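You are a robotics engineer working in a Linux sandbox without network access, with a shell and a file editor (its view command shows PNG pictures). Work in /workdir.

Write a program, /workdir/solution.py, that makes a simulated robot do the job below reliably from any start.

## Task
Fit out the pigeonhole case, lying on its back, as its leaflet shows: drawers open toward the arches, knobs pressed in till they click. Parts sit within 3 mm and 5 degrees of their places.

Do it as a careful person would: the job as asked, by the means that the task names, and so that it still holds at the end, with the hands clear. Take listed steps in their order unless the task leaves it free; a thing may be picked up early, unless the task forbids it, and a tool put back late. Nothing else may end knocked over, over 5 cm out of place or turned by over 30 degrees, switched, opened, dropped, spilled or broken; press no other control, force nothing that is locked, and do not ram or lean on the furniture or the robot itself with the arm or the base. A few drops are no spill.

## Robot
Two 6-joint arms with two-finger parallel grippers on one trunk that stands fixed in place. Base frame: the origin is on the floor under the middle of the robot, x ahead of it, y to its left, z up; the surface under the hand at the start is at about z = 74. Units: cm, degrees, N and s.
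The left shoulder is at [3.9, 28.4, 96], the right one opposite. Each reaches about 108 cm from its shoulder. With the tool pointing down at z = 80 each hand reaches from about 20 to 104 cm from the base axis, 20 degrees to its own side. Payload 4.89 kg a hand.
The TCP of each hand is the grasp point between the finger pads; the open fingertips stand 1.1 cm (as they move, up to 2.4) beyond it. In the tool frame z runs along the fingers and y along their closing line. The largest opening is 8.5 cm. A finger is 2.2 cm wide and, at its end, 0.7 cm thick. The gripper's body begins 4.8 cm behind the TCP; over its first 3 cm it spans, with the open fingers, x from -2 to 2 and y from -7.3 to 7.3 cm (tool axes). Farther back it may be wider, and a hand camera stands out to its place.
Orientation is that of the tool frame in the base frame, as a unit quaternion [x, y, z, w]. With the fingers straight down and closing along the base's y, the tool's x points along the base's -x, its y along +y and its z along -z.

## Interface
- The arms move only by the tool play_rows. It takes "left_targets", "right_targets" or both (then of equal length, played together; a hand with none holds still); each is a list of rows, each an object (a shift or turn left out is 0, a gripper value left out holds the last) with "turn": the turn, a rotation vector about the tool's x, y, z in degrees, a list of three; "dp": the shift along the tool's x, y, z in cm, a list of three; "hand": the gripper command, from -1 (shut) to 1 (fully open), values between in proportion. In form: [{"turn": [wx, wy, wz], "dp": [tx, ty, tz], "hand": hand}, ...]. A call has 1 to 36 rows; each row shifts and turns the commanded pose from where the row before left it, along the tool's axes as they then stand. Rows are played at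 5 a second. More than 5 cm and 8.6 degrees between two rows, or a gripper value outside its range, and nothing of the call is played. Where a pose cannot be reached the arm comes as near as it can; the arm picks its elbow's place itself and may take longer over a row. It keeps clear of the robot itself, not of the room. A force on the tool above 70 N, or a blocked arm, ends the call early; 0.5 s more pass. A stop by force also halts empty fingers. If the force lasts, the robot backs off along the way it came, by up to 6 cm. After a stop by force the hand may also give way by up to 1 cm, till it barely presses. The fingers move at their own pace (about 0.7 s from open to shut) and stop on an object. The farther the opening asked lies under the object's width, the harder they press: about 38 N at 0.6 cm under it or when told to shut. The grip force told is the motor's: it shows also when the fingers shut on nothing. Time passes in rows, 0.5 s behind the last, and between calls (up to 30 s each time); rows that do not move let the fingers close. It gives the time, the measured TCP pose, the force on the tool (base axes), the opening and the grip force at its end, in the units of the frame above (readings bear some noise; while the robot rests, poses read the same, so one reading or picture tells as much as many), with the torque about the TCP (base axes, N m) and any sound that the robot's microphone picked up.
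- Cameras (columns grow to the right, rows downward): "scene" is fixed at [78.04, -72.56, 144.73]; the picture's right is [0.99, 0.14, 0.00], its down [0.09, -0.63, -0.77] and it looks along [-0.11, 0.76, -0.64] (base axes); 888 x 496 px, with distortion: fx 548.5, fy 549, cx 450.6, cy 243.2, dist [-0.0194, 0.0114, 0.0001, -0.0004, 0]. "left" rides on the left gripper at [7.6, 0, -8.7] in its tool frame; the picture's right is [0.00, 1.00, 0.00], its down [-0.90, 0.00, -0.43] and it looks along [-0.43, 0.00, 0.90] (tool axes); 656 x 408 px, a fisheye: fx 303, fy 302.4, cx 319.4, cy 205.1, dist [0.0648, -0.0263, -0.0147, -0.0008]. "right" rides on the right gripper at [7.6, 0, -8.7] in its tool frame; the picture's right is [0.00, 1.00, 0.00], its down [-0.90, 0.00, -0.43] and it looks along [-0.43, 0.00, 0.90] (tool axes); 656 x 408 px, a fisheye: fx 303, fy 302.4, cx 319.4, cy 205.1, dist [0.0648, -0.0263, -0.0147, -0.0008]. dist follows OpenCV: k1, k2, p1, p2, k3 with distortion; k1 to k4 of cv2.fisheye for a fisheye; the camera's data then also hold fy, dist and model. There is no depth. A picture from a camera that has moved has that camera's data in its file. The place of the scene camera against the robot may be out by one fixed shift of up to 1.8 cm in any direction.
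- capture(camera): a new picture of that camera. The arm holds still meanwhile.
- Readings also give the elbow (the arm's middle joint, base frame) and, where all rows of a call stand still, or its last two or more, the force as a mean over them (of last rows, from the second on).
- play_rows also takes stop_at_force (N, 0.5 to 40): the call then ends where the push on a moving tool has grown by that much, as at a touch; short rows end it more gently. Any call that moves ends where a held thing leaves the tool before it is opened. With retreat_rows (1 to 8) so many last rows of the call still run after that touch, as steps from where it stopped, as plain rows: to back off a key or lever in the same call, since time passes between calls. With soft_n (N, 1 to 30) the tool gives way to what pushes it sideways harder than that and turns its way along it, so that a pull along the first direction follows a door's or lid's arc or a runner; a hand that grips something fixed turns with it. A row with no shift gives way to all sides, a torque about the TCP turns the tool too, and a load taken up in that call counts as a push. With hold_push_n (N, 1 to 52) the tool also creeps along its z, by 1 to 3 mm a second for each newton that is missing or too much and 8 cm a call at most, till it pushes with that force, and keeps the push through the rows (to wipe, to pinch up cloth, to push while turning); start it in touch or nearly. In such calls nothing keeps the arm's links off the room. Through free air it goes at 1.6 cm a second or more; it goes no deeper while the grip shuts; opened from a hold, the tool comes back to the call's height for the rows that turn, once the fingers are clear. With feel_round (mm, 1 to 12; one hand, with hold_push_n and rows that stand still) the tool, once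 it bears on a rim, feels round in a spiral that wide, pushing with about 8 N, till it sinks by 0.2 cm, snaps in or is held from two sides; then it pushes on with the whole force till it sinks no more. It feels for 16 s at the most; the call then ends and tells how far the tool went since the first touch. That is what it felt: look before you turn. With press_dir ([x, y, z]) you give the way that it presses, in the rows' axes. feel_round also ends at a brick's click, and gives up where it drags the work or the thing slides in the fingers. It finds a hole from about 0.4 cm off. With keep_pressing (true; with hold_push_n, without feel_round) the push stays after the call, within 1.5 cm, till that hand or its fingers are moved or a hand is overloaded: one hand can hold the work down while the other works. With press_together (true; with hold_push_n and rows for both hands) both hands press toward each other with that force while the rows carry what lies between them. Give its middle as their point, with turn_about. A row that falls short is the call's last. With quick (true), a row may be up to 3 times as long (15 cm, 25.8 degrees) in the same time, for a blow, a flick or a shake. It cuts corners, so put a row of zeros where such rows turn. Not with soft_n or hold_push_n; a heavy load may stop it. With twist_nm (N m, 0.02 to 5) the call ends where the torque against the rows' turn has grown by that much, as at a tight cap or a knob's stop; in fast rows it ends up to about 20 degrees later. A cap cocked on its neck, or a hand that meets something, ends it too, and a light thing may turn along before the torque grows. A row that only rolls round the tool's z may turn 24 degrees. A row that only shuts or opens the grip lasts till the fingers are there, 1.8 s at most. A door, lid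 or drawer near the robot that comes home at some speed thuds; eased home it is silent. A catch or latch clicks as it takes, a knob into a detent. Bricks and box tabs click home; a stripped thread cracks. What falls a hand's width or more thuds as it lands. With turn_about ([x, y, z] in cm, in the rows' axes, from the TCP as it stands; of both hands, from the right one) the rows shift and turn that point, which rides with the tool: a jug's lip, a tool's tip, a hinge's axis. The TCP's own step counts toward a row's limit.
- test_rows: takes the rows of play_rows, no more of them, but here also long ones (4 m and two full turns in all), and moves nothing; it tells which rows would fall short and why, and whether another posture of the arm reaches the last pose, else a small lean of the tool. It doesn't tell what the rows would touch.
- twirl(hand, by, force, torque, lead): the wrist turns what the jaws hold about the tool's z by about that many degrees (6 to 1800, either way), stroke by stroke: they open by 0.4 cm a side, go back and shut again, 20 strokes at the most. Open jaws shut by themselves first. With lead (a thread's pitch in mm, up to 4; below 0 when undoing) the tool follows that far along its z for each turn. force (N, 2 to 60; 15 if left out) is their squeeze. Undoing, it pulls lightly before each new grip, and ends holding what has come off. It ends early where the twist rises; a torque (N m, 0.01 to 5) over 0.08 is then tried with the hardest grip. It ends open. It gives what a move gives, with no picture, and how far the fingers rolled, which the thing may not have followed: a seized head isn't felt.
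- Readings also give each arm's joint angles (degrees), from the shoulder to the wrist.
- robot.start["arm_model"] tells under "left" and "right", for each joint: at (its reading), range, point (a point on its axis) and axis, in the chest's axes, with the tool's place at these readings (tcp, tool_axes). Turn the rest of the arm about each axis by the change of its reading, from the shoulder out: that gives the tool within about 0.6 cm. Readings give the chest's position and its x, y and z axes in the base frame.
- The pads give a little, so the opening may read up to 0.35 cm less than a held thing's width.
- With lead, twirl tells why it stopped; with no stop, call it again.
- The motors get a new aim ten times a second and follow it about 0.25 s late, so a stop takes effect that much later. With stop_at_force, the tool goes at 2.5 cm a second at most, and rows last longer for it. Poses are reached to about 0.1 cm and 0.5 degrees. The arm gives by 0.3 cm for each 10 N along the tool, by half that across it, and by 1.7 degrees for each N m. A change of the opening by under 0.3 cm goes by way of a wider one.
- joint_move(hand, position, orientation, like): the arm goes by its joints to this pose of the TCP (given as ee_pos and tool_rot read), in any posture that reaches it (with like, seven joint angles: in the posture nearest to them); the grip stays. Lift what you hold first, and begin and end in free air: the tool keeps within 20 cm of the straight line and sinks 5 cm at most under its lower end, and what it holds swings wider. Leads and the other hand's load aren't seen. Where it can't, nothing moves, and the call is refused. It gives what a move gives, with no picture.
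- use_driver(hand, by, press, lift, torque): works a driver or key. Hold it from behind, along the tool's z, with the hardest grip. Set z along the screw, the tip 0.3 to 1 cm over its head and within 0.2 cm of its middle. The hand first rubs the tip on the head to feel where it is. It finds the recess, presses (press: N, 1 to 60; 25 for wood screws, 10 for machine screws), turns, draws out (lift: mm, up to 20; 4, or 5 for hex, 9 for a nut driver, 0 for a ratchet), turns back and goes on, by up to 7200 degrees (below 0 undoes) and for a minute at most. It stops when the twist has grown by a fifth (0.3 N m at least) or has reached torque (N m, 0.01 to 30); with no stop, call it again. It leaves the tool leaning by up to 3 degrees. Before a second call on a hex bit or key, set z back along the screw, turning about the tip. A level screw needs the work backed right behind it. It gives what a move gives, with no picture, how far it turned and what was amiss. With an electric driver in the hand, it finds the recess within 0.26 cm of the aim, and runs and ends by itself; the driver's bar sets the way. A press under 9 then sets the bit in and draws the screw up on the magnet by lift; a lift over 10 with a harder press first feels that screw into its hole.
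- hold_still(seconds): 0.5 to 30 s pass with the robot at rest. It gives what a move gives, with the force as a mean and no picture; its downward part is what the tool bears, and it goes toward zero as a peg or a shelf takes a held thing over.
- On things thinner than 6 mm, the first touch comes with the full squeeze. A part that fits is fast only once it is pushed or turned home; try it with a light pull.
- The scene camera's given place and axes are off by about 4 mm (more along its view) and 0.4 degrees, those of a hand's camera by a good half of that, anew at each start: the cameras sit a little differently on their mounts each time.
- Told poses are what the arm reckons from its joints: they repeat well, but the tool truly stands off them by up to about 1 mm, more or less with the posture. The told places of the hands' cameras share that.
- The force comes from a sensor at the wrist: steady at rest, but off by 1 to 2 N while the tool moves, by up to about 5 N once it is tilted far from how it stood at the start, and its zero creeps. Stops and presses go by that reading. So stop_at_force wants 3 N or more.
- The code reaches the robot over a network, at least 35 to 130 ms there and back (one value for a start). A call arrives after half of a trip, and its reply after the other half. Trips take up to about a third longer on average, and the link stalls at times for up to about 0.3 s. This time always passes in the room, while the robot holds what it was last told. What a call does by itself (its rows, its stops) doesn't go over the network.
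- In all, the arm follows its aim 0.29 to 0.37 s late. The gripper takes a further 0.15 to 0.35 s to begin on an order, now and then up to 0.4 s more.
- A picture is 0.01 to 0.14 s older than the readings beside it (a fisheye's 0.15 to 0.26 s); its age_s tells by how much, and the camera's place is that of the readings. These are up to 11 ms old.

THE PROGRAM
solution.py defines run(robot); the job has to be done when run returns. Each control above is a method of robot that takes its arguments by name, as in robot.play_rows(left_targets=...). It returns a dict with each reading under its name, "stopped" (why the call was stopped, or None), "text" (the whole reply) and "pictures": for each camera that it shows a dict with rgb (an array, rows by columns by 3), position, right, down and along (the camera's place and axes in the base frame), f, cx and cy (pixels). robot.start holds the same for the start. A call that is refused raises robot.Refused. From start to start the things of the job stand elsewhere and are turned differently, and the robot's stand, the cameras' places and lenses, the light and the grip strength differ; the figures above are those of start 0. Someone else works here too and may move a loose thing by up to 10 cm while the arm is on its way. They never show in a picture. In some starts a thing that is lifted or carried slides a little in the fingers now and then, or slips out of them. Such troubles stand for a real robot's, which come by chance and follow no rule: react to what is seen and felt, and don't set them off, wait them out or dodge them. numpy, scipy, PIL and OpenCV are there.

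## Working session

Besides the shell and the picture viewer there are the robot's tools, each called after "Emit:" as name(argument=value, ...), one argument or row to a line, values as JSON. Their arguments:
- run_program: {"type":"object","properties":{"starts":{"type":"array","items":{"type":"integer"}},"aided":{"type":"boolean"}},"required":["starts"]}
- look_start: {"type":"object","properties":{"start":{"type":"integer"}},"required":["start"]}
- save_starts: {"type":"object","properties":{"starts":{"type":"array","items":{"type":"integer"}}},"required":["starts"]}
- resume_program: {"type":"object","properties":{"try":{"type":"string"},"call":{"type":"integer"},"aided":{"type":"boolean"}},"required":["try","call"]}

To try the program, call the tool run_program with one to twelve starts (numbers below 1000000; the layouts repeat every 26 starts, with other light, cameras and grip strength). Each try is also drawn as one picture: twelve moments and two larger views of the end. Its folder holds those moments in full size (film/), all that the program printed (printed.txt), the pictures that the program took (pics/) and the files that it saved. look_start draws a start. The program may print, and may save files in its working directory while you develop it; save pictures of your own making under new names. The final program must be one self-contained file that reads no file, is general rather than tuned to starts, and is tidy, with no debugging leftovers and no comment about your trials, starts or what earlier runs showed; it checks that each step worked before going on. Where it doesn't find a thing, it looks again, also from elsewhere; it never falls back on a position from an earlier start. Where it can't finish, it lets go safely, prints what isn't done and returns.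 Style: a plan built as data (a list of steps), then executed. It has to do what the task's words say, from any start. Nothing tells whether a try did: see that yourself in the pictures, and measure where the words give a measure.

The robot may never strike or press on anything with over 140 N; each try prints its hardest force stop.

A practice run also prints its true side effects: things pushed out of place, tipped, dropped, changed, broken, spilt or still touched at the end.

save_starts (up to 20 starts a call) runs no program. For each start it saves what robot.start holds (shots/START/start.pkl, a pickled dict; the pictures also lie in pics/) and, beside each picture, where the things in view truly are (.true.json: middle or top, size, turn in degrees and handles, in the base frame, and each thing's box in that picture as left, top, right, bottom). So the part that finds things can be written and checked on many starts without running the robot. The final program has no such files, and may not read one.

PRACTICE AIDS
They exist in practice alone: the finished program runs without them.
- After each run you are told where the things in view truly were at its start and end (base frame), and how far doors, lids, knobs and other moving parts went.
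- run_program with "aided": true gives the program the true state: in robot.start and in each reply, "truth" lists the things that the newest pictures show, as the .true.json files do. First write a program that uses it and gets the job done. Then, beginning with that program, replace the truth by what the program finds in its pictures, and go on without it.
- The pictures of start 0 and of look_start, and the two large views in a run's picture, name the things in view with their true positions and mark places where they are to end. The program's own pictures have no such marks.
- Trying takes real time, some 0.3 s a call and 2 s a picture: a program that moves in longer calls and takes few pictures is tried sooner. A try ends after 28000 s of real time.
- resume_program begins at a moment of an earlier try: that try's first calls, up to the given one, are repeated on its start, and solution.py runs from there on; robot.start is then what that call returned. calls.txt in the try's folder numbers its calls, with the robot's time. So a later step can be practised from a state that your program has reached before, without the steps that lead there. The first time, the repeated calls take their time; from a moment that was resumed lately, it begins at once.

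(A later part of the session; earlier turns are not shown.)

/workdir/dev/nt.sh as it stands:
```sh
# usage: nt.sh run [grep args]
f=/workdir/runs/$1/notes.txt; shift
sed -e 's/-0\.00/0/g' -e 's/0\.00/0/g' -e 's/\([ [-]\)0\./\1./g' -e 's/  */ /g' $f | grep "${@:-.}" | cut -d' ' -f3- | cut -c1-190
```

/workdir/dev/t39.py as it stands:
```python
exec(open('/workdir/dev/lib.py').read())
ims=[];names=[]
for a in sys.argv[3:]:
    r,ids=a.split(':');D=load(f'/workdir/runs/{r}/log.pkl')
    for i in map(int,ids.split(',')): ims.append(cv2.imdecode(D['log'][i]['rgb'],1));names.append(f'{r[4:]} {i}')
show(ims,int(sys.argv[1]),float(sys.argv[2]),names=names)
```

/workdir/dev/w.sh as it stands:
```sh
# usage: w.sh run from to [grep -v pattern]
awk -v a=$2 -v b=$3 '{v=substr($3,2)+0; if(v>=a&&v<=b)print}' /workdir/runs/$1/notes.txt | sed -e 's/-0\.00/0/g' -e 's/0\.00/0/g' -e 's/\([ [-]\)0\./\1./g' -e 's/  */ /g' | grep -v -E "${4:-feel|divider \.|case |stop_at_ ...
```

Emit:
run_program(
  starts=[63,67,69,73,56,59,71,52,55,57,60,62],
  aided=true,
)

```text
start 63: the program ran to its end; ended at 2069 s after 1265 calls; force stops 0; side effects: none; picture: runs/023_start63/film.png
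truly, at the start (base frame, cm): pigeonhole case middle [72.7, 10.1, 79.2], turned -58.0 degrees; grooved divider middle [45.5, 26.4, 78.6], turned -45.0 degrees; grooved divider middle [48.9, 23.0, 78.6], turned -45.0 degrees; grooved divider middle [52.3, 19.6, 78.6], turned -45.0 degrees; shelf slat middle [83.2, -20.0, 78.6], turned -45.0 degrees; stamp drawer middle [30.3, 13.0, 78.2], turned 43.0 degrees; arched valance middle [62.2, -20.7, 74.4], turned -58.0 degrees; shelf slat middle [86.3, -16.9, 78.6], turned -45.0 degrees; stamp drawer middle [38.9, 11.3, 78.2], turned 22.0 degrees; arched valance middle [68.4, -28.4, 74.4], turned -24.0 degrees; shelf slat middle [89.4, -13.8, 78.6], turned -45.0 degrees; stamp drawer middle [44.3, 2.4, 78.2], turned -96.0 degrees; arched valance middle [57.7, -10.8, 74.4], turned -55.0 degrees; shelf slat middle [92.6, -10.7, 78.6], turned -45.0 degrees; stamp drawer middle [50.1, -5.0, 78.2], turned -162.0 degrees; arched valance middle [67.2, -17.3, 74.4], turned -37.0 degrees
truly, at the end (base frame, cm): pigeonhole case middle [72.7, 10.1, 79.2], turned -58.0 degrees; grooved divider middle [68.2, 17.0, 79.0], turned -58.0 degrees; grooved divider middle [72.5, 10.0, 79.0], turned -58.0 degrees; grooved divider middle [76.8, 3.1, 79.0], turned -58.0 degrees; shelf slat middle [63.7, 19.0, 79.0], turned -58.0 degrees; stamp drawer middle [66.1, 10.8, 79.0], turned -58.0 degrees; arched valance middle [75.1, 16.4, 82.8], turned -58.0 degrees; shelf slat middle [68.1, 12.1, 79.0], turned -58.0 degrees; stamp drawer middle [61.7, 17.9, 79.0], turned -58.0 degrees; arched valance middle [79.5, 9.5, 82.8], turned -58.0 degrees; shelf slat middle [72.4, 5.1, 79.0], turned -58.0 degrees; stamp drawer middle [74.8, -3.1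, 79.0], turned -58.0 degrees; arched valance middle [70.8, 23.5, 82.8], turned -58.0 degrees; shelf slat middle [76.8, -1.8, 79.0], turned -57.0 degrees; stamp drawer middle [70.4, 3.9, 79.0], turned -58.0 degrees; arched valance middle [83.8, 2.6, 82.8], turned -58.0 degrees

start 67: the program ran to its end; ended at 2043 s after 1294 calls; force stops 0; side effects: none; picture: runs/023_start67/film.png
truly, at the start (base frame, cm): pigeonhole case middle [68.4, 2.3, 79.2], turned -45.0 degrees; grooved divider middle [45.5, 26.4, 78.6], turned -45.0 degrees; grooved divider middle [48.9, 23.0, 78.6], turned -45.0 degrees; grooved divider middle [52.3, 19.6, 78.6], turned -45.0 degrees; shelf slat middle [83.2, -20.0, 78.6], turned -45.0 degrees; stamp drawer middle [33.0, 16.6, 78.2], turned -161.0 degrees; arched valance middle [70.9, -21.6, 74.4], turned 138.0 degrees; shelf slat middle [86.3, -16.9, 78.6], turned -45.0 degrees; stamp drawer middle [35.4, 6.7, 78.2], turned 154.0 degrees; arched valance middle [67.3, -26.7, 74.4], turned -47.0 degrees; shelf slat middle [89.4, -13.8, 78.6], turned -45.0 degrees; stamp drawer middle [44.5, 0.3, 78.2], turned 114.0 degrees; arched valance middle [64.2, -13.9, 74.4], turned -59.0 degrees; shelf slat middle [92.6, -10.7, 78.6], turned -45.0 degrees; stamp drawer middle [54.4, -7.1, 78.2], turned -50.0 degrees; arched valance middle [98.2, -3.9, 74.4], turned 73.0 degrees
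truly, at the end (base frame, cm): pigeonhole case middle [68.4, 2.3, 79.2], turned -45.0 degrees; grooved divider middle [62.4, 7.9, 79.0], turned -45.0 degrees; grooved divider middle [68.3, 2.1, 79.0], turned -45.0 degrees; grooved divider middle [74.0, -3.7, 79.0], turned -45.0 degrees; shelf slat middle [57.7, 8.9, 79.0], turned -45.0 degrees; stamp drawer middle [73.4, -10.1, 79.0], turned -45.0 degrees; arched valance middle [69.4, 9.0, 82.8], turned -45.0 degrees; shelf slat middle [63.5, 3.1, 79.0], turned -45.0 degrees; stamp drawer middle [67.7, -4.3, 79.0], turned -45.0 degrees; arched valance middle [81.0, -2.6, 82.8], turned 136.0 degrees; shelf slat middle [69.3, -2.7, 79.0], turned -46.0 degrees; stamp drawer middle [56.0, 7.3, 79.0], turned -45.0 degrees; arched valance middle [63.6, 14.8, 82.8], turned -46.0 degrees; shelf slat middle [75.1, -8.5, 79.0], turned -44.0 degrees; stamp drawer middle [61.8, 1.5, 79.0], turned -45.0 degrees; arched valance middle [75.2, 3.2, 82.8], turned -45.0 degrees

start 69: the program ran to its end; ended at 1217 s after 761 calls; force stops 0; side effects: none; picture: runs/023_start69/film.png
truly, at the start (base frame, cm): pigeonhole case middle [67.9, 15.3, 79.2], turned -68.0 degrees; grooved divider middle [41.9, 37.0, 78.6], turned -45.0 degrees; grooved divider middle [45.3, 33.6, 78.6], turned -45.0 degrees; grooved divider middle [48.7, 30.2, 78.6], turned -45.0 degrees; shelf slat middle [79.7, -9.4, 78.6], turned -45.0 degrees; stamp drawer middle [27.7, 24.2, 78.2], turned -120.0 degrees; arched valance middle [57.2, -3.5, 74.4], turned -53.0 degrees; shelf slat middle [82.8, -6.3, 78.6], turned -45.0 degrees; stamp drawer middle [35.0, 18.6, 78.2], turned -46.0 degrees; arched valance middle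 [47.9, -1.4, 74.4], turned -52.0 degrees; shelf slat middle [85.9, -3.2, 78.6], turned -45.0 degrees; stamp drawer middle [43.4, 11.8, 78.2], turned 132.0 degrees; arched valance middle [76.1, -13.1, 74.4], turned 135.0 degrees; shelf slat middle [89.0, -0.1, 78.6], turned -45.0 degrees; stamp drawer middle [50.2, 5.1, 78.2], turned -59.0 degrees; arched valance middle [66.1, -15.9, 74.4], turned 141.0 degrees
truly, at the end (base frame, cm): pigeonhole case middle [67.9, 15.3, 79.2], turned -68.0 degrees; grooved divider middle [64.6, 22.9, 79.0], turned -68.0 degrees; grooved divider middle [67.7, 15.3, 79.0], turned -68.0 degrees; grooved divider middle [70.8, 7.7, 79.0], turned -68.0 degrees; shelf slat middle [63.7, 18.1, 79.0], turned -68.0 degrees; stamp drawer middle [67.7, 2.0, 79.0], turned -68.0 degrees; arched valance middle [57.2, -3.5, 74.4], turned -53.0 degrees; shelf slat middle [66.8, 10.5, 79.0], turned -68.0 degrees; stamp drawer middle [61.6, 17.2, 79.0], turned -68.0 degrees; arched valance middle [47.9, -1.4, 74.4], turned -52.0 degrees; shelf slat middle [69.8, 2.9, 79.0], turned -69.0 degrees; stamp drawer middle [34.6, 14.9, 75.9], turned 46.0 degrees; arched valance middle [76.1, -13.1, 74.4], turned 135.0 degrees; shelf slat middle [60.7, 25.7, 79.0], turned -69.0 degrees; stamp drawer middle [64.7, 9.7, 79.0], turned -68.0 degrees; arched valance middle [66.1, -15.9, 74.4], turned 141.0 degrees
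Stopped: no drawer can be taken to its place.  Not fitted: 1 x drawer, 4 x knob, 4 x valance, 1 x cornice

start 73: the program ran to its end; ended at 2074 s after 1265 calls; force stops 0; side effects: none; picture: runs/023_start73/film.png
truly, at the start (base frame, cm): pigeonhole case middle [69.5, 20.5, 79.2], turned -57.0 degrees; grooved divider middle [45.5, 40.5, 78.6], turned -45.0 degrees; grooved divider middle [48.9, 37.1, 78.6], turned -45.0 degrees; grooved divider middle [52.3, 33.7, 78.6], turned -45.0 degrees; shelf slat middle [83.2, -5.9, 78.6], turned -45.0 degrees; stamp drawer middle [38.1, 29.9, 78.2], turned -125.0 degrees; arched valance middle [60.0, -1.1, 74.4], turned -38.0 degrees; shelf slat middle [86.3, -2.8, 78.6], turned -45.0 degrees; stamp drawer middle [41.7, 20.6, 78.2], turned -107.0 degrees; arched valance middle [69.1, -11.1, 74.4], turned -57.0 degrees; shelf slat middle [89.4, 0.4, 78.6], turned -45.0 degrees; stamp drawer middle [48.0, 13.8, 78.2], turned 162.0 degrees; arched valance middle [62.7, 3.9, 74.4], turned -56.0 degrees; shelf slat middle [92.6, 3.5, 78.6], turned -45.0 degrees; stamp drawer middle [52.2, 4.6, 78.2], turned -49.0 degrees; arched valance middle [72.2, -6.4, 74.4], turned -48.0 degrees
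truly, at the end (base frame, cm): pigeonhole case middle [69.5, 20.5, 79.2], turned -57.0 degrees; grooved divider middle [64.9, 27.4, 79.0], turned -57.0 degrees; grooved divider middle [69.2, 20.4, 79.0], turned -57.0 degrees; grooved divider middle [73.8, 13.5, 79.0], turned -57.0 degrees; shelf slat middle [69.3, 15.5, 79.0], turned -56.0 degrees; stamp drawer middle [71.9, 7.5, 79.0], turned -57.0 degrees; arched valance middle [76.2, 20.0, 82.8], turned -56.0 degrees; shelf slat middle [73.8, 8.7, 79.0], turned 123.0 degrees; stamp drawer middle [63.0, 21.2, 79.0], turned -58.0 degrees; arched valance middle [80.8, 13.2, 82.8], turned -56.0 degrees; shelf slat middle [60.4, 29.3, 79.0], turned 123.0 degrees; stamp drawer middle [58.5, 28.0, 79.0], turned -57.0 degrees; arched valance middle [67.3, 33.9, 82.8], turned -57.0 degrees; shelf slat middle [64.8, 22.5, 79.0], turned 122.0 degrees; stamp drawer middle [67.4, 14.2, 79.0], turned -57.0 degrees; arched valance middle [71.8, 26.9, 82.8], turned -57.0 degrees

start 56: the program ran to its end; ended at 2157 s after 1256 calls; force stops 0; side effects: none; picture: runs/023_start56/film.png
truly, at the start (base frame, cm): pigeonhole case middle [74.6, 12.0, 79.2], turned 154.0 degrees; grooved divider middle [49.0, 29.9, 78.6], turned -45.0 degrees; grooved divider middle [52.4, 26.5, 78.6], turned -45.0 degrees; grooved divider middle [55.8, 23.1, 78.6], turned -45.0 degrees; shelf slat middle [86.8, -16.5, 78.6], turned -45.0 degrees; stamp drawer middle [38.5, 9.9, 78.2], turned -53.0 degrees; arched valance middle [63.5, -14.3, 74.4], turned -17.0 degrees; shelf slat middle [89.9, -13.4, 78.6], turned -45.0 degrees; stamp drawer middle [39.3, 18.1, 78.2], turned 140.0 degrees; arched valance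 middle [70.6, -22.0, 74.4], turned -28.0 degrees; shelf slat middle [93.0, -10.3, 78.6], turned -45.0 degrees; stamp drawer middle [54.1, -8.4, 78.2], turned 110.0 degrees; arched valance middle [47.7, 6.6, 74.4], turned 42.0 degrees; shelf slat middle [96.1, -7.1, 78.6], turned -45.0 degrees; stamp drawer middle [59.0, -0.8, 78.2], turned 6.0 degrees; arched valance middle [76.4, -17.3, 74.4], turned -28.0 degrees
truly, at the end (base frame, cm): pigeonhole case middle [74.6, 12.0, 79.2], turned 154.0 degrees; grooved divider middle [67.3, 15.8, 79.0], turned 154.0 degrees; grooved divider middle [82.1, 8.6, 79.0], turned 154.0 degrees; grooved divider middle [74.6, 12.2, 79.0], turned 154.0 degrees; shelf slat middle [64.8, 20.0, 79.0], turned 154.0 degrees; stamp drawer middle [80.5, 14.9, 79.0], turned 154.0 degrees; arched valance middle [75.9, 5.3, 82.8], turned 154.0 degrees; shelf slat middle [72.2, 16.4, 79.0], turned -26.0 degrees; stamp drawer middle [65.8, 22.1, 79.0], turned 155.0 degrees; arched valance middle [61.1, 12.4, 82.8], turned 154.0 degrees; shelf slat middle [79.5, 12.8, 79.0], turned -26.0 degrees; stamp drawer middle [87.9, 11.2, 79.0], turned 155.0 degrees; arched valance middle [83.3, 1.7, 82.8], turned 153.0 degrees; shelf slat middle [86.9, 9.2, 79.0], turned -26.0 degrees; stamp drawer middle [73.2, 18.5, 79.0], turned 154.0 degrees; arched valance middle [68.5, 8.8, 82.8], turned 154.0 degrees

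start 59: the program ran to its end; ended at 1804 s after 1195 calls; force stops 0; side effects: none; picture: runs/023_start59/film.png
truly, at the start (base frame, cm): pigeonhole case middle [50.0, -36.8, 79.2], turned -90.0 degrees; grooved divider middle [50.8, -3.5, 78.6], turned -90.0 degrees; grooved divider middle [50.8, -8.3, 78.6], turned -90.0 degrees; grooved divider middle [50.8, -13.1, 78.6], turned -90.0 degrees; shelf slat middle [44.7, -63.0, 78.6], turned -90.0 degrees; stamp drawer middle [30.9, -3.6, 78.2], turned -108.0 degrees; arched valance middle [30.4, -41.6, 74.4], turned 103.0 degrees; shelf slat middle [49.1, -63.0, 78.6], turned -90.0 degrees; stamp drawer middle [62.3, -22.2, 78.2], turned 96.0 degrees; arched valance middle [29.0, -55.8, 74.4], turned -74.0 degrees; shelf slat middle [53.5, -63.0, 78.6], turned -90.0 degrees; stamp drawer middle [29.9, -24.2, 78.2], turned -44.0 degrees; arched valance middle [36.7, -43.6, 74.4], turned -88.0 degrees; shelf slat middle [57.9, -63.0, 78.6], turned -90.0 degrees; stamp drawer middle [36.0, -33.3, 78.2], turned -88.0 degrees; arched valance middle [38.6, -57.6, 74.4], turned 13.0 degrees
truly, at the end (base frame, cm): pigeonhole case middle [50.0, -36.8, 79.2], turned -90.0 degrees; grooved divider middle [49.9, -28.6, 79.0], turned -90.0 degrees; grooved divider middle [49.9, -36.8, 79.0], turned -90.0 degrees; grooved divider middle [49.9, -45.0, 79.0], turned -90.0 degrees; shelf slat middle [47.2, -24.5, 79.0], turned -90.0 degrees; stamp drawer middle [44.8, -49.1, 79.0], turned -91.0 degrees; arched valance middle [55.5, -40.9, 82.8], turned -90.0 degrees; shelf slat middle [47.2, -32.7, 79.0], turned -90.0 degrees; stamp drawer middle [44.9, -40.9, 79.0], turned -90.0 degrees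; arched valance middle [55.5, -49.1, 82.8], turned -90.0 degrees; shelf slat middle [47.2, -40.9, 79.0], turned -90.0 degrees; stamp drawer middle [44.8, -24.5, 79.0], turned -90.0 degrees; arched valance middle [55.5, -24.5, 82.8], turned -91.0 degrees; shelf slat middle [47.2, -49.1, 79.0], turned -90.0 degrees; stamp drawer middle [44.8, -32.7, 79.0], turned -90.0 degrees; arched valance middle [55.5, -32.7, 82.8], turned -90.0 degrees

start 71: the program ran to its end; ended at 1898 s after 1175 calls; force stops 0; side effects: none; picture: runs/023_start71/film.png
truly, at the start (base frame, cm): pigeonhole case middle [68.3, -4.7, 79.2], turned -47.0 degrees; grooved divider middle [45.5, 19.3, 78.6], turned -45.0 degrees; grooved divider middle [48.9, 15.9, 78.6], turned -45.0 degrees; grooved divider middle [52.3, 12.5, 78.6], turned -45.0 degrees; shelf slat middle [83.2, -27.1, 78.6], turned -45.0 degrees; stamp drawer middle [30.4, 4.9, 78.2], turned -109.0 degrees; arched valance middle [59.0, -21.4, 74.4], turned -50.0 degrees; shelf slat middle [86.3, -24.0, 78.6], turned -45.0 degrees; stamp drawer middle [38.5, 0.3, 78.2], turned -118.0 degrees; arched valance middle [69.8, -35.2, 74.4], turned 62.0 degrees; shelf slat middle [89.4, -20.9, 78.6], turned -45.0 degrees; stamp drawer middle [49.1, -7.6, 78.2], turned -31.0 degrees; arched valance middle [66.5, -21.4, 74.4], turned -45.0 degrees; shelf slat middle [92.6, -17.7, 78.6], turned -45.0 degrees; stamp drawer middle [53.0, -14.8, 78.2], turned -132.0 degrees; arched valance middle [82.5, -48.1, 74.4], turned -35.0 degrees
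truly, at the end (base frame, cm): pigeonhole case middle [68.3, -4.7, 79.2], turned -47.0 degrees; grooved divider middle [62.5, 1.1, 79.1], turned -47.0 degrees; grooved divider middle [68.2, -4.8, 79.1], turned -47.0 degrees; grooved divider middle [73.8, -10.8, 79.1], turned -47.0 degrees; shelf slat middle [57.8, 2.2, 79.0], turned -46.0 degrees; stamp drawer middle [73.0, -17.3, 79.0], turned -47.0 degrees; arched valance middle [75.1, -3.9, 82.8], turned -46.0 degrees; shelf slat middle [63.4, -3.7, 79.0], turned -46.0 degrees; stamp drawer middle [56.1, 0.7, 79.0], turned -46.0 degrees; arched valance middle [80.7, -9.8, 82.8], turned -47.0 degrees; shelf slat middle [69.1, -9.6, 79.0], turned -47.0 degrees; stamp drawer middle [61.7, -5.4, 79.0], turned -47.0 degrees; arched valance middle [63.8, 8.0, 82.8], turned -47.0 degrees; shelf slat middle [74.7, -15.6, 79.0], turned -47.0 degrees; stamp drawer middle [67.3, -11.3, 79.0], turned -46.0 degrees; arched valance middle [69.4, 2.0, 82.8], turned -47.0 degrees

start 52: the program ran to its end; ended at 1840 s after 1184 calls; force stops 0; side effects: none; picture: runs/023_start52/film.png
truly, at the start (base frame, cm): pigeonhole case middle [64.9, 12.9, 79.2], turned -45.0 degrees; grooved divider middle [41.9, 37.0, 78.6], turned -45.0 degrees; grooved divider middle [45.3, 33.6, 78.6], turned -45.0 degrees; grooved divider middle [48.7, 30.2, 78.6], turned -45.0 degrees; shelf slat middle [79.7, -9.4, 78.6], turned -45.0 degrees; stamp drawer middle [28.6, 25.4, 78.2], turned -107.0 degrees; arched valance middle [46.8, 13.8, 74.4], turned 128.0 degrees; shelf slat middle [82.8, -6.3, 78.6], turned -45.0 degrees; stamp drawer middle [40.2, 9.5, 78.2], turned 38.0 degrees; arched valance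 middle [62.2, -15.7, 74.4], turned -10.0 degrees; shelf slat middle [85.9, -3.2, 78.6], turned -45.0 degrees; stamp drawer middle [33.9, 18.2, 78.2], turned -55.0 degrees; arched valance middle [59.2, -4.2, 74.4], turned -30.0 degrees; shelf slat middle [89.0, -0.1, 78.6], turned -45.0 degrees; stamp drawer middle [49.1, 1.0, 78.2], turned 127.0 degrees; arched valance middle [74.5, -9.1, 74.4], turned 137.0 degrees
truly, at the end (base frame, cm): pigeonhole case middle [64.9, 12.9, 79.2], turned -45.0 degrees; grooved divider middle [59.0, 18.6, 79.0], turned -45.0 degrees; grooved divider middle [64.8, 12.7, 79.0], turned -45.0 degrees; grooved divider middle [70.6, 7.0, 79.0], turned -45.0 degrees; shelf slat middle [54.2, 19.5, 79.0], turned -45.0 degrees; stamp drawer middle [69.9, 0.5, 79.0], turned -45.0 degrees; arched valance middle [65.9, 19.6, 82.8], turned -45.0 degrees; shelf slat middle [60.0, 13.7, 79.0], turned -45.0 degrees; stamp drawer middle [52.6, 17.9, 79.0], turned -45.0 degrees; arched valance middle [77.5, 8.1, 82.8], turned -45.0 degrees; shelf slat middle [65.8, 8.0, 79.0], turned -45.0 degrees; stamp drawer middle [64.1, 6.3, 79.0], turned -45.0 degrees; arched valance middle [60.1, 25.5, 82.8], turned -45.0 degrees; shelf slat middle [71.6, 2.1, 79.0], turned -45.0 degrees; stamp drawer middle [58.3, 12.0, 79.0], turned -45.0 degrees; arched valance middle [71.6, 13.8, 82.8], turned -45.0 degrees

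start 55: the program ran to its end; ended at 1904 s after 1250 calls; force stops 0; side effects: none; picture: runs/023_start55/film.png
truly, at the start (base frame, cm): pigeonhole case middle [67.9, 9.7, 79.2], turned -54.0 degrees; grooved divider middle [41.9, 29.9, 78.6], turned -45.0 degrees; grooved divider middle [45.3, 26.5, 78.6], turned -45.0 degrees; grooved divider middle [48.7, 23.1, 78.6], turned -45.0 degrees; shelf slat middle [79.7, -16.5, 78.6], turned -45.0 degrees; stamp drawer middle [29.3, 17.8, 78.2], turned -94.0 degrees; arched valance middle [54.8, -2.6, 74.4], turned 132.0 degrees; shelf slat middle [82.8, -13.4, 78.6], turned -45.0 degrees; stamp drawer middle [36.2, 11.3, 78.2], turned -123.0 degrees; arched valance middle [63.8, -23.3, 74.4], turned -126.0 degrees; shelf slat middle [85.9, -10.3, 78.6], turned -45.0 degrees; stamp drawer middle [45.8, 0.6, 78.2], turned 33.0 degrees; arched valance middle [61.0, -9.8, 74.4], turned -46.0 degrees; shelf slat middle [89.0, -7.1, 78.6], turned -45.0 degrees; stamp drawer middle [50.6, -10.5, 78.2], turned -13.0 degrees; arched valance middle [69.7, -18.7, 74.4], turned -54.0 degrees
truly, at the end (base frame, cm): pigeonhole case middle [67.9, 9.7, 79.2], turned -54.0 degrees; grooved divider middle [63.0, 16.3, 79.0], turned -54.0 degrees; grooved divider middle [67.7, 9.6, 79.0], turned -54.0 degrees; grooved divider middle [72.5, 3.0, 79.0], turned -54.0 degrees; shelf slat middle [58.4, 18.1, 79.0], turned -54.0 degrees; stamp drawer middle [66.0, 3.3, 79.0], turned -54.0 degrees; arched valance middle [79.5, 2.9, 82.8], turned -54.0 degrees; shelf slat middle [63.2, 11.4, 79.0], turned -55.0 degrees; stamp drawer middle [61.3, 10.1, 79.0], turned -54.0 degrees; arched valance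 middle [74.6, 9.5, 82.8], turned -54.0 degrees; shelf slat middle [67.9, 4.8, 79.0], turned -54.0 degrees; stamp drawer middle [56.4, 16.7, 79.0], turned -54.0 degrees; arched valance middle [65.1, 22.9, 82.8], turned -55.0 degrees; shelf slat middle [72.7, -1.9, 79.0], turned -54.0 degrees; stamp drawer middle [70.9, -3.2, 79.0], turned -54.0 degrees; arched valance middle [69.9, 16.3, 82.8], turned -54.0 degrees

start 57: the program ran to its end; ended at 1930 s after 1225 calls; force stops 0; side effects: none; picture: runs/023_start57/film.png
truly, at the start (base frame, cm): pigeonhole case middle [63.9, 5.6, 79.2], turned -46.0 degrees; grooved divider middle [41.9, 29.9, 78.6], turned -45.0 degrees; grooved divider middle [45.3, 26.5, 78.6], turned -45.0 degrees; grooved divider middle [48.7, 23.1, 78.6], turned -45.0 degrees; shelf slat middle [79.7, -16.5, 78.6], turned -45.0 degrees; stamp drawer middle [44.8, -2.4, 78.2], turned 128.0 degrees; arched valance middle [77.0, 13.4, 74.4], turned -55.0 degrees; shelf slat middle [82.8, -13.4, 78.6], turned -45.0 degrees; stamp drawer middle [27.8, 17.7, 78.2], turned 87.0 degrees; arched valance middle [93.5, 0.5, 74.4], turned 150.0 degrees; shelf slat middle [85.9, -10.3, 78.6], turned -45.0 degrees; stamp drawer middle [38.2, 8.7, 78.2], turned -145.0 degrees; arched valance middle [69.0, 24.1, 74.4], turned 106.0 degrees; shelf slat middle [89.0, -7.1, 78.6], turned -45.0 degrees; stamp drawer middle [53.5, -8.6, 78.2], turned -49.0 degrees; arched valance middle [65.7, -14.9, 74.4], turned -36.0 degrees
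truly, at the end (base frame, cm): pigeonhole case middle [63.9, 5.6, 79.2], turned -46.0 degrees; grooved divider middle [58.0, 11.3, 79.0], turned -46.0 degrees; grooved divider middle [63.8, 5.4, 79.0], turned -46.0 degrees; grooved divider middle [69.5, -0.5, 79.0], turned -46.0 degrees; shelf slat middle [53.3, 12.5, 79.0], turned -47.0 degrees; stamp drawer middle [57.2, 5.0, 79.0], turned -46.0 degrees; arched valance middle [76.4, 0.5, 82.8], turned -46.0 degrees; shelf slat middle [59.0, 6.5, 79.0], turned -46.0 degrees; stamp drawer middle [68.6, -6.9, 79.0], turned -46.0 degrees; arched valance middle [65.0, 12.3, 82.8], turned -46.0 degrees; shelf slat middle [64.7, 0.6, 79.0], turned -46.0 degrees; stamp drawer middle [51.6, 10.9, 79.0], turned -46.0 degrees; arched valance middle [59.4, 18.2, 82.8], turned -47.0 degrees; shelf slat middle [70.3, -5.3, 79.0], turned -47.0 degrees; stamp drawer middle [63.0, -0.9, 79.0], turned -46.0 degrees; arched valance middle [70.7, 6.3, 82.8], turned -46.0 degrees

start 60: the program ran to its end; ended at 1988 s after 1184 calls; force stops 0; side effects: none; picture: runs/023_start60/film.png
truly, at the start (base frame, cm): pigeonhole case middle [69.0, 21.1, 79.2], turned 125.0 degrees; grooved divider middle [45.5, 40.5, 78.6], turned -45.0 degrees; grooved divider middle [48.9, 37.1, 78.6], turned -45.0 degrees; grooved divider middle [52.3, 33.7, 78.6], turned -45.0 degrees; shelf slat middle [83.2, -5.9, 78.6], turned -45.0 degrees; stamp drawer middle [32.9, 24.5, 78.2], turned 97.0 degrees; arched valance middle [48.6, 4.1, 74.4], turned 144.0 degrees; shelf slat middle [86.3, -2.8, 78.6], turned -45.0 degrees; stamp drawer middle [41.1, 17.3, 78.2], turned 40.0 degrees; arched valance middle [58.0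, 6.4, 74.4], turned -140.0 degrees; shelf slat middle [89.4, 0.4, 78.6], turned -45.0 degrees; stamp drawer middle [51.9, 12.0, 78.2], turned -104.0 degrees; arched valance middle [63.2, -8.1, 74.4], turned 140.0 degrees; shelf slat middle [92.6, 3.5, 78.6], turned -45.0 degrees; stamp drawer middle [63.2, 1.4, 78.2], turned 141.0 degrees; arched valance middle [70.5, -5.6, 74.4], turned -43.0 degrees
truly, at the end (base frame, cm): pigeonhole case middle [69.0, 21.1, 79.2], turned 125.0 degrees; grooved divider middle [73.9, 14.5, 79.0], turned 125.0 degrees; grooved divider middle [69.2, 21.2, 79.0], turned 125.0 degrees; grooved divider middle [64.4, 27.9, 79.0], turned 125.0 degrees; shelf slat middle [78.4, 12.6, 79.0], turned 125.0 degrees; stamp drawer middle [70.9, 27.4, 79.0], turned 126.0 degrees; arched valance middle [71.5, 7.8, 82.8], turned 125.0 degrees; shelf slat middle [73.7, 19.4, 79.0], turned 125.0 degrees; stamp drawer middle [66.2, 34.1, 79.0], turned 125.0 degrees; arched valance middle [66.9, 14.6, 82.8], turned 125.0 degrees; shelf slat middle [69.0, 26.1, 79.0], turned 126.0 degrees; stamp drawer middle [80.3, 14.0, 79.0], turned 125.0 degrees; arched valance middle [57.5, 28.0, 82.8], turned 125.0 degrees; shelf slat middle [64.3, 32.8, 79.0], turned 125.0 degrees; stamp drawer middle [75.6, 20.7, 79.0], turned 125.0 degrees; arched valance middle [62.2, 21.3, 82.8], turned 126.0 degrees

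start 62: the program ran to its end; ended at 1858 s after 1184 calls; force stops 0; side effects: none; picture: runs/023_start62/film.png
truly, at the start (base frame, cm): pigeonhole case middle [50.0, -31.8, 79.2], turned -90.0 degrees; grooved divider middle [50.8, 1.5, 78.6], turned -90.0 degrees; grooved divider middle [50.8, -3.3, 78.6], turned -90.0 degrees; grooved divider middle [50.8, -8.1, 78.6], turned -90.0 degrees; shelf slat middle [44.7, -58.0, 78.6], turned -90.0 degrees; stamp drawer middle [33.9, -1.0, 78.2], turned -92.0 degrees; arched valance middle [29.2, -22.2, 74.4], turned 117.0 degrees; shelf slat middle [49.1, -58.0, 78.6], turned -90.0 degrees; stamp drawer middle [37.1, -14.8, 78.2], turned 75.0 degrees; arched valance middle [41.5, -73.8, 74.4], turned -18.0 degrees; shelf slat middle [53.5, -58.0, 78.6], turned -90.0 degrees; stamp drawer middle [27.6, -1.4, 78.2], turned 105.0 degrees; arched valance middle [35.9, -53.5, 74.4], turned 138.0 degrees; shelf slat middle [57.9, -58.0, 78.6], turned -90.0 degrees; stamp drawer middle [27.7, -11.2, 78.2], turned -110.0 degrees; arched valance middle [34.4, -39.4, 74.4], turned 121.0 degrees
truly, at the end (base frame, cm): pigeonhole case middle [50.0, -31.8, 79.2], turned -90.0 degrees; grooved divider middle [49.7, -23.6, 79.0], turned -90.0 degrees; grooved divider middle [49.8, -31.8, 79.0], turned -90.0 degrees; grooved divider middle [49.8, -40.0, 79.0], turned -90.0 degrees; shelf slat middle [47.1, -19.5, 79.0], turned -91.0 degrees; stamp drawer middle [44.7, -27.7, 79.0], turned -90.0 degrees; arched valance middle [55.4, -27.7, 82.8], turned -90.0 degrees; shelf slat middle [47.1, -27.7, 79.0], turned -89.0 degrees; stamp drawer middle [44.7, -19.5, 79.0], turned -90.0 degrees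; arched valance middle [55.4, -35.9, 82.8], turned -90.0 degrees; shelf slat middle [47.1, -35.9, 79.0], turned -90.0 degrees; stamp drawer middle [44.7, -44.0, 79.0], turned -90.0 degrees; arched valance middle [55.5, -44.1, 82.8], turned -90.0 degrees; shelf slat middle [47.1, -44.1, 79.0], turned -90.0 degrees; stamp drawer middle [44.9, -35.8, 79.0], turned -90.0 degrees; arched valance middle [55.4, -19.5, 82.8], turned -91.0 degrees
```

```bash
cd /workdir && export OMP_NUM_THREADS=1 && for n in 63 67 69 73 56 59 71 52 55 57 60 62; do echo "== $n"; sh dev/nt.sh 023_start$n -E "trouble|in sight (0|90)|left the tool" | cut -c1-120; done; sh dev/nt.sh 023_start69 -v -E "feel|divider \.|case |stop_at_force" | tail -22; cat > dev/t74.py <<'E'
import re,glob,sys,collections
S=collections.defaultdict(list)
for f in sorted(glob.glob(f'/workdir/runs/{sys.argv[1]}*/notes.txt')):
    for l in open(f):
        w=l.split()
        if w[3]=='move': k=w[4]
        if w[3:5]==['in','sight']: S[k].append(float(w[6]))
        if w[3]=='placed': S[k+' h'].append(float(w[4]))
for k,v in S.items(): v=sorted(v);print(k,len(v),v[:4],v[len(v)//2],v[-2:])
E
python dev/t74.py 023
```

```text
== 63
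== 67
v131 > play_rows [] heard: thud | stopped in row 4 (right hand): the held thing left the tool; the commanded pose is now
v131 trouble the right hand did not get where it was sent
== 69
v67 > play_rows [] stopped in row 12 (left hand): the held thing left the tool; the commanded pose is now the measured o
v67 trouble the slat is not in the fingers
v102 > play_rows [] stopped in row 12 (left hand): the held thing left the tool; the commanded pose is now the measured 
v102 trouble the drawer is not in the fingers
== 73
v53 trouble the slat is not in the fingers
v153 trouble the cornice is not in the fingers
== 56
v120 trouble the knob is not seen in the fingers
v144 trouble the valance is not where it was
== 59
== 71
== 52
== 55
v90 > play_rows [] stopped in row 10 (right hand): the held thing left the tool; the commanded pose is now the measured 
v90 trouble the drawer is not in the fingers
v149 trouble the valance is not where it was
== 57
v101 trouble the knob is not where it was
== 60
== 62
v92 placed -.04
v93 in sight None .74 [-.05 .11 0 0 0 .04]
v93 move drawer 4.10 left [50.08 5.05 82.50] 0 G(7.0,1.3,90,0.0,0.0) -90 0 .47
v94 pick .83 .81 [-.04 .09 0 0 0 -.30]
v95 pick .76 .77 [-.01 .01 0 0 0 .03]
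v96 shut 7.05 [.04 0 -.02 0 -.06 0] .67 [.01 -.02 0 0 0 0]
v97 held .67 .67 [.01 .02 -.07 0 -.06 0]
v97 divider 1.00 .01 -.15
v98 held .62 .62 [.02 0 .17 0 .58 0]
v98 rest 0 0 0 1.39 1.39
v98 push -.04 [.90 -.20 .90 .03 .13 .03]
v98 placed -.04
v99 in sight None .68 [-.04 .15 0 0 0 -.10]
v99 move drawer -12.30 left [43.29 11.80 82.50] 0 G(7.0,1.3,90,0.0,0.0) -90 0 0
v100 pick .92 .91 [-.01 0 0 0 0 .10]
v101 pick .83 .91 [-.02 -.01 0 0 0 .13]
v102 shut 7.05 [.02 0 -.03 0 .19 0] .60 [-.01 .01 0 0 0 0]
v102 > play_rows [] stopped in row 12 (left hand): the held thing left the tool; the commanded pose is now the measured one
v102 trouble the drawer is not in the fingers
v102 recover drawer -12.30 left [43.32 11.79 82.50] 0 G(7.0,1.3,90,0.0,0.0) -90 0 0
v111 rummage [1.62 1.62 1.62] [37.54 11.87 75.95] 89.85
v111 END
divider h 36 [-0.1, -0.09, -0.07, -0.07] -0.02 [0.02, 0.04]
divider 36 [0.78, 0.84, 0.89, 0.91] 0.95 [1.0, 1.0]
slat h 48 [-0.11, -0.11, -0.11, -0.09] -0.03 [0.1, 0.1]
slat 48 [0.7, 0.7, 0.71, 0.73] 0.89 [0.96, 0.98]
drawer h 47 [-0.1, -0.1, -0.1, -0.09] -0.02 [0.1, 0.1]
drawer 47 [0.65, 0.67, 0.67, 0.68] 0.92 [1.0, 1.0]
knob h 44 [0.0, 0.0, 0.0, 0.0] 0.0 [0.0, 0.0]
knob 44 [0.7, 0.78, 0.8, 0.8] 0.92 [1.0, 1.0]
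valance h 44 [-0.12, -0.11, -0.11, -0.09] -0.02 [0.04, 0.05]
valance 44 [0.47, 0.52, 0.52, 0.53] 0.64 [0.78, 0.8]
cornice h 11 [-0.02, 0.01, 0.03, 0.04] 0.08 [0.09, 0.12]
cornice 11 [0.65, 0.68, 0.72, 0.73] 0.79 [0.92, 0.93]
```

```bash
cd /workdir && export OMP_NUM_THREADS=1 && python dev/t39.py 2 0.9 023_start69:103,105,106,109; cat dev/t58.py
```

```text
exec(open('/workdir/dev/lib.py').read())
def note(*a): pass
drops=load('/workdir/dev/drops.pkl')
for n in map(int,sys.argv[1:]):
    VV,arms,D=run_of(f'020_start{n}');R=load(f'/workdir/dev/rum{n}.pkl')
    for i,th in R.items():
        K=KN[drops[i][3]];b=Bench(FakeRobot(start_of(n)));b.arms=list(arms.values());st=D['end'];b.table=st['table'];b.length=st['length'];b.room=st['room'];b.unknown=st['unknown'];b.calibrated=b.arms;b.active=b.arms[0]
        b.things=[Thing(KN.get(k) or Kind(k,None,bx),p,f) for k,p,f,bx in th];b.case=b.things[0]
        for k in (DIVIDER,SLAT): b.slots[k]=[t.pose for t in VV[27].things if t.kind is k]
        P=Planner(b);parts=[t for t in b.things if t.kind is K];o=f'{i} {n} {K.name} tilts {[round(p.tilt) for p in parts]}:';T=time.time();places=list(dict(PLAN)[K])
        for leg in range(6):
            parts=[t for t in b.things if t.kind is K and not t.fitted]
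            if not parts or max(p.tilt for p in parts)<3: break
            try: m=P.plan(K,places)
            except Trouble: o+=' FAIL';break
            home=m.place is not None;g=m.grip
            o+=f' [t{m.part.tilt:.0f} {m.arm.name[0]} G{g.width},{g.depth},{g.aside} tool {slope(-(m.part.pose@m.hold)[:3,2]):.0f}/{slope(-(m.goal@m.hold)[:3,2]):.0f} c{m.cost:.0f} p{m.proud}]'+('' if home else '>')
            b.things.remove(m.part);b.things.append(Thing(K,m.goal,home));b.active=m.arm
            places=[p for p in places if p is not m.place]
        print(o,f'{time.time()-T:.0f}s',flush=True)
```

View /workdir/pics/a.png

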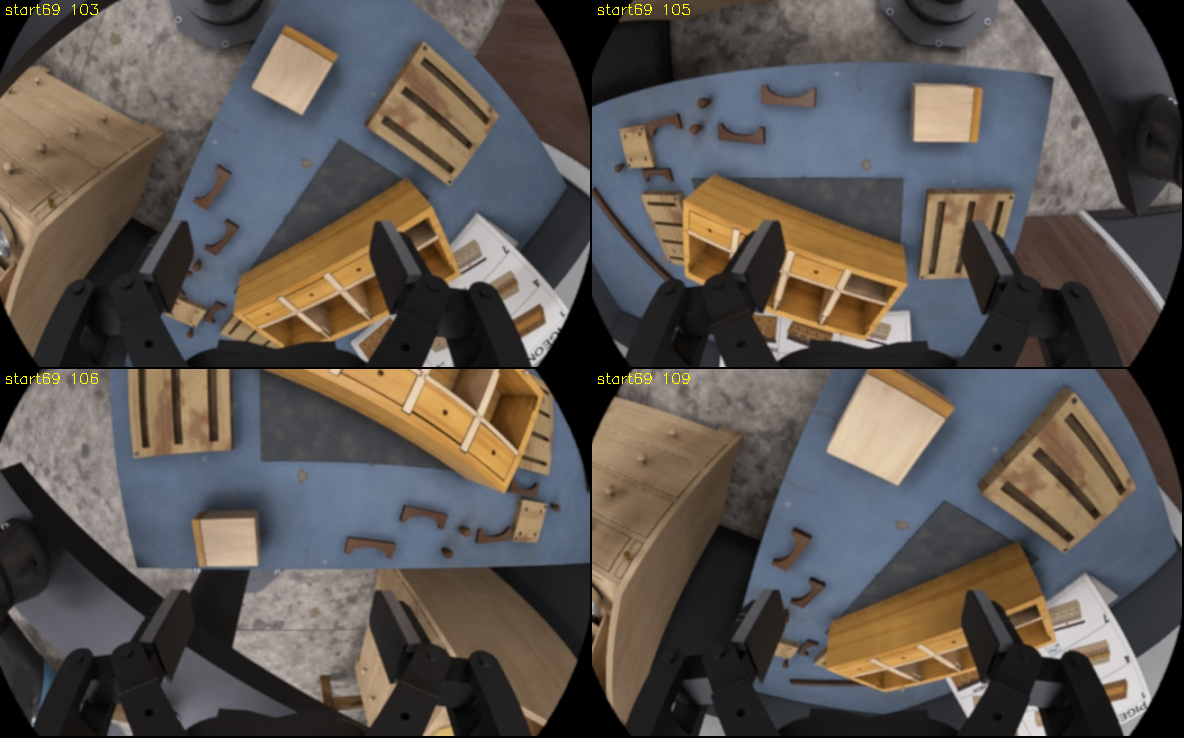

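```bash
cd /workdir && for f in runs/01[5-9]_start*/notes.txt runs/02[1-3]_start*/notes.txt; do awk -v f=$(basename $(dirname $f)) '/ move /{k=$5} /left the tool|not in the fingers/{ if(last!=$3){printf "%s %s %s %s\n", f,k,$3,($0~/left the tool/)?$0:"-"}; last=$3}' $f; done | sed -e 's/[0-9]*s c[0-9]* v[0-9]* *> play_rows//' -e 's/the held thing.*//' | cut -c1-110; ls -d runs/01[5-9]_start* runs/02[1-3]_start* | wc -l
```

```text
019_start15 valance v137  [] heard: thud | stopped in row 9 (right hand): 
019_start15 cornice v158 -
019_start15 cornice v169 -
019_start19 knob v112 -
019_start2 slat v53  [] stopped in row 13 (left hand): 
019_start4 slat v53 -
021_start27 divider v36 -
021_start31 slat v60  [] stopped in row 12 (right hand): 
021_start31 drawer v90  [] stopped in row 12 (right hand): 
021_start39 valance v126  ['stop_at_force'] stopped in row 10 (right hand): 
022_start30 slat v53  [] stopped in row 13 (right hand): 
022_start32 drawer v66  [] stopped in row 13 (right hand): 
022_start45 slat v53  [] stopped in row 11 (right hand): 
022_start45 valance v131  [] stopped in row 13 (right hand): 
022_start45 valance v156  [] stopped in row 14 (left hand): 
022_start51 valance v127  [] heard: thud | stopped in row 23 (right hand): 
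022_start51 cornice v151  [] stopped in row 8 (right hand): 
023_start55 drawer v90  [] stopped in row 10 (right hand): 
023_start67 valance v131  [] heard: thud | stopped in row 4 (right hand): 
023_start69 slat v67  [] stopped in row 12 (left hand): 
023_start69 drawer v102  [] stopped in row 12 (left hand): 
023_start73 slat v53 -
023_start73 cornice v153 -
60
```

```bash
cd /workdir && sh dev/w.sh 021_start27 33 47 | head -24; echo; sh dev/w.sh 019_start19 110 117 | head; echo; sh dev/w.sh 023_start73 51 64 | head -14; for n in 019_start2 019_start4 022_start30 022_start45 023_start73; do sh dev/nt.sh $n -E "move slat" | head -1; done
```

```text
299s c143 v33 placed -.10 .93 [.01 .04 0 0 0 .01]
300s c144 v33 move divider 0 left [52.43 26.46 82.90] 0 G(1.0,2.6,90,0,0.0) -90 0 0
305s c148 v34 pick .92 .91 [.01 .10 0 0 0 .12]
312s c151 v35 pick .83 .74 [0 -.02 0 0 0 -.07]
315s c154 v36 shut .99 [-.02 0 -.02 0 -.15 0] .79 [.01 -.02 0 0 0 0]
319s c155 v36 > play_rows [] heard: thud
319s c155 v36 trouble the divider is not in the fingers
319s c155 v36 recover divider 0 left [52.50 26.51 82.90] 0 G(1.0,2.6,90,0,0.0) -90 0 0
382s c186 v45 rummage [1.39 1.31 1.30] [55.81 23.04 82.90] 0
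382s c186 v45 rummage [1.34 1.31 1.31] [52.34 26.36 83.72] 6.76
382s c186 v45 move divider 8.20 left [52.34 26.36 83.72] 6.76 G(1.0,2.6,90,0,0.0) 90 6.76 .34
407s c191 v46 pick .78 .79 [-.04 .63 -.04 -.66 -1.57 -.03]
415s c194 v47 pick .51 .41 [-.01 .01 -.01 -.06 -.29 -.08]

1243s c790 v110 move knob 12.30 right [79.76 -29.99 76.70] G(1.6,30,0,0.0) -150 0 0
1253s c794 v111 pick .66 .73 [-.05 0 0 0 0 0]
1262s c797 v112 pick .57 .50 [.02 0 0 0 0 0]
1268s c803 v112 trouble the knob is not in the fingers
1295s c817 v116 move knob 12.30 right [79.71 -30.10 76.70] G(1.6,30,0,0.0) 30 0 0
1300s c821 v117 pick .31 .31 [-.16 -.06 0 0 0 0]
1300s c821 v117 trouble the knob is not where it was

555s c321 v51 pick .91 .89 [-.08 -.03 0 0 0 -.14]
562s c324 v52 pick .78 .75 [0 .01 0 0 0 -.11]
570s c332 v53 shut .61 [.04 0 .07 0 -.24 0] .83 [0 .01 0 0 0 0]
573s c333 v53 trouble the slat is not in the fingers
573s c333 v53 recover slat -4.10 right [86.27 -2.68 82.90] 0 G(0.6,2.6,0,0,0.0) 0 10 1.59
633s c361 v61 rummage [1.58 1.57 1.37] [89.43 .32 82.90] 0
633s c361 v61 rummage [1.62 1.46 1.43] [92.50 3.46 82.90] 0
633s c361 v61 rummage [1.36 1.36 1.36] [86.20 -2.72 82.90] 0
633s c361 v61 move slat 12.30 right [86.20 -2.72 82.90] 0 G(0.6,2.6,0,0,0.0) 180 10 1.55
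643s c365 v62 pick .78 .80 [.05 -.07 0 0 0 -.64]
650s c368 v63 pick .76 .76 [.02 .05 0 0 0 .73]
653s c372 v64 shut .61 [.02 0 -.03 0 .18 0] .83 [-.01 0 0 0 0 0]
v44 move slat -12.30 left [83.25 1.27 82.90] G(0.6,0.0,0.0,0.0) 180 0 .37
v44 move slat 12.30 right [86.78 -16.45 82.90] G(0.6,0.0,0.0,0.0) 180 0 .30
v44 move slat 12.30 right [86.73 -16.51 82.90] 0 G(0.6,2.6,0,0,0.0) 180 0 .30
v44 move slat -12.30 right [83.19 -27.09 82.90] 0 G(0.6,2.6,0,0,0.0) 180 0 .30
v44 move slat 4.10 right [83.21 -5.83 82.90] 0 G(0.6,2.6,0,0,0.0) 180 0 .30
```

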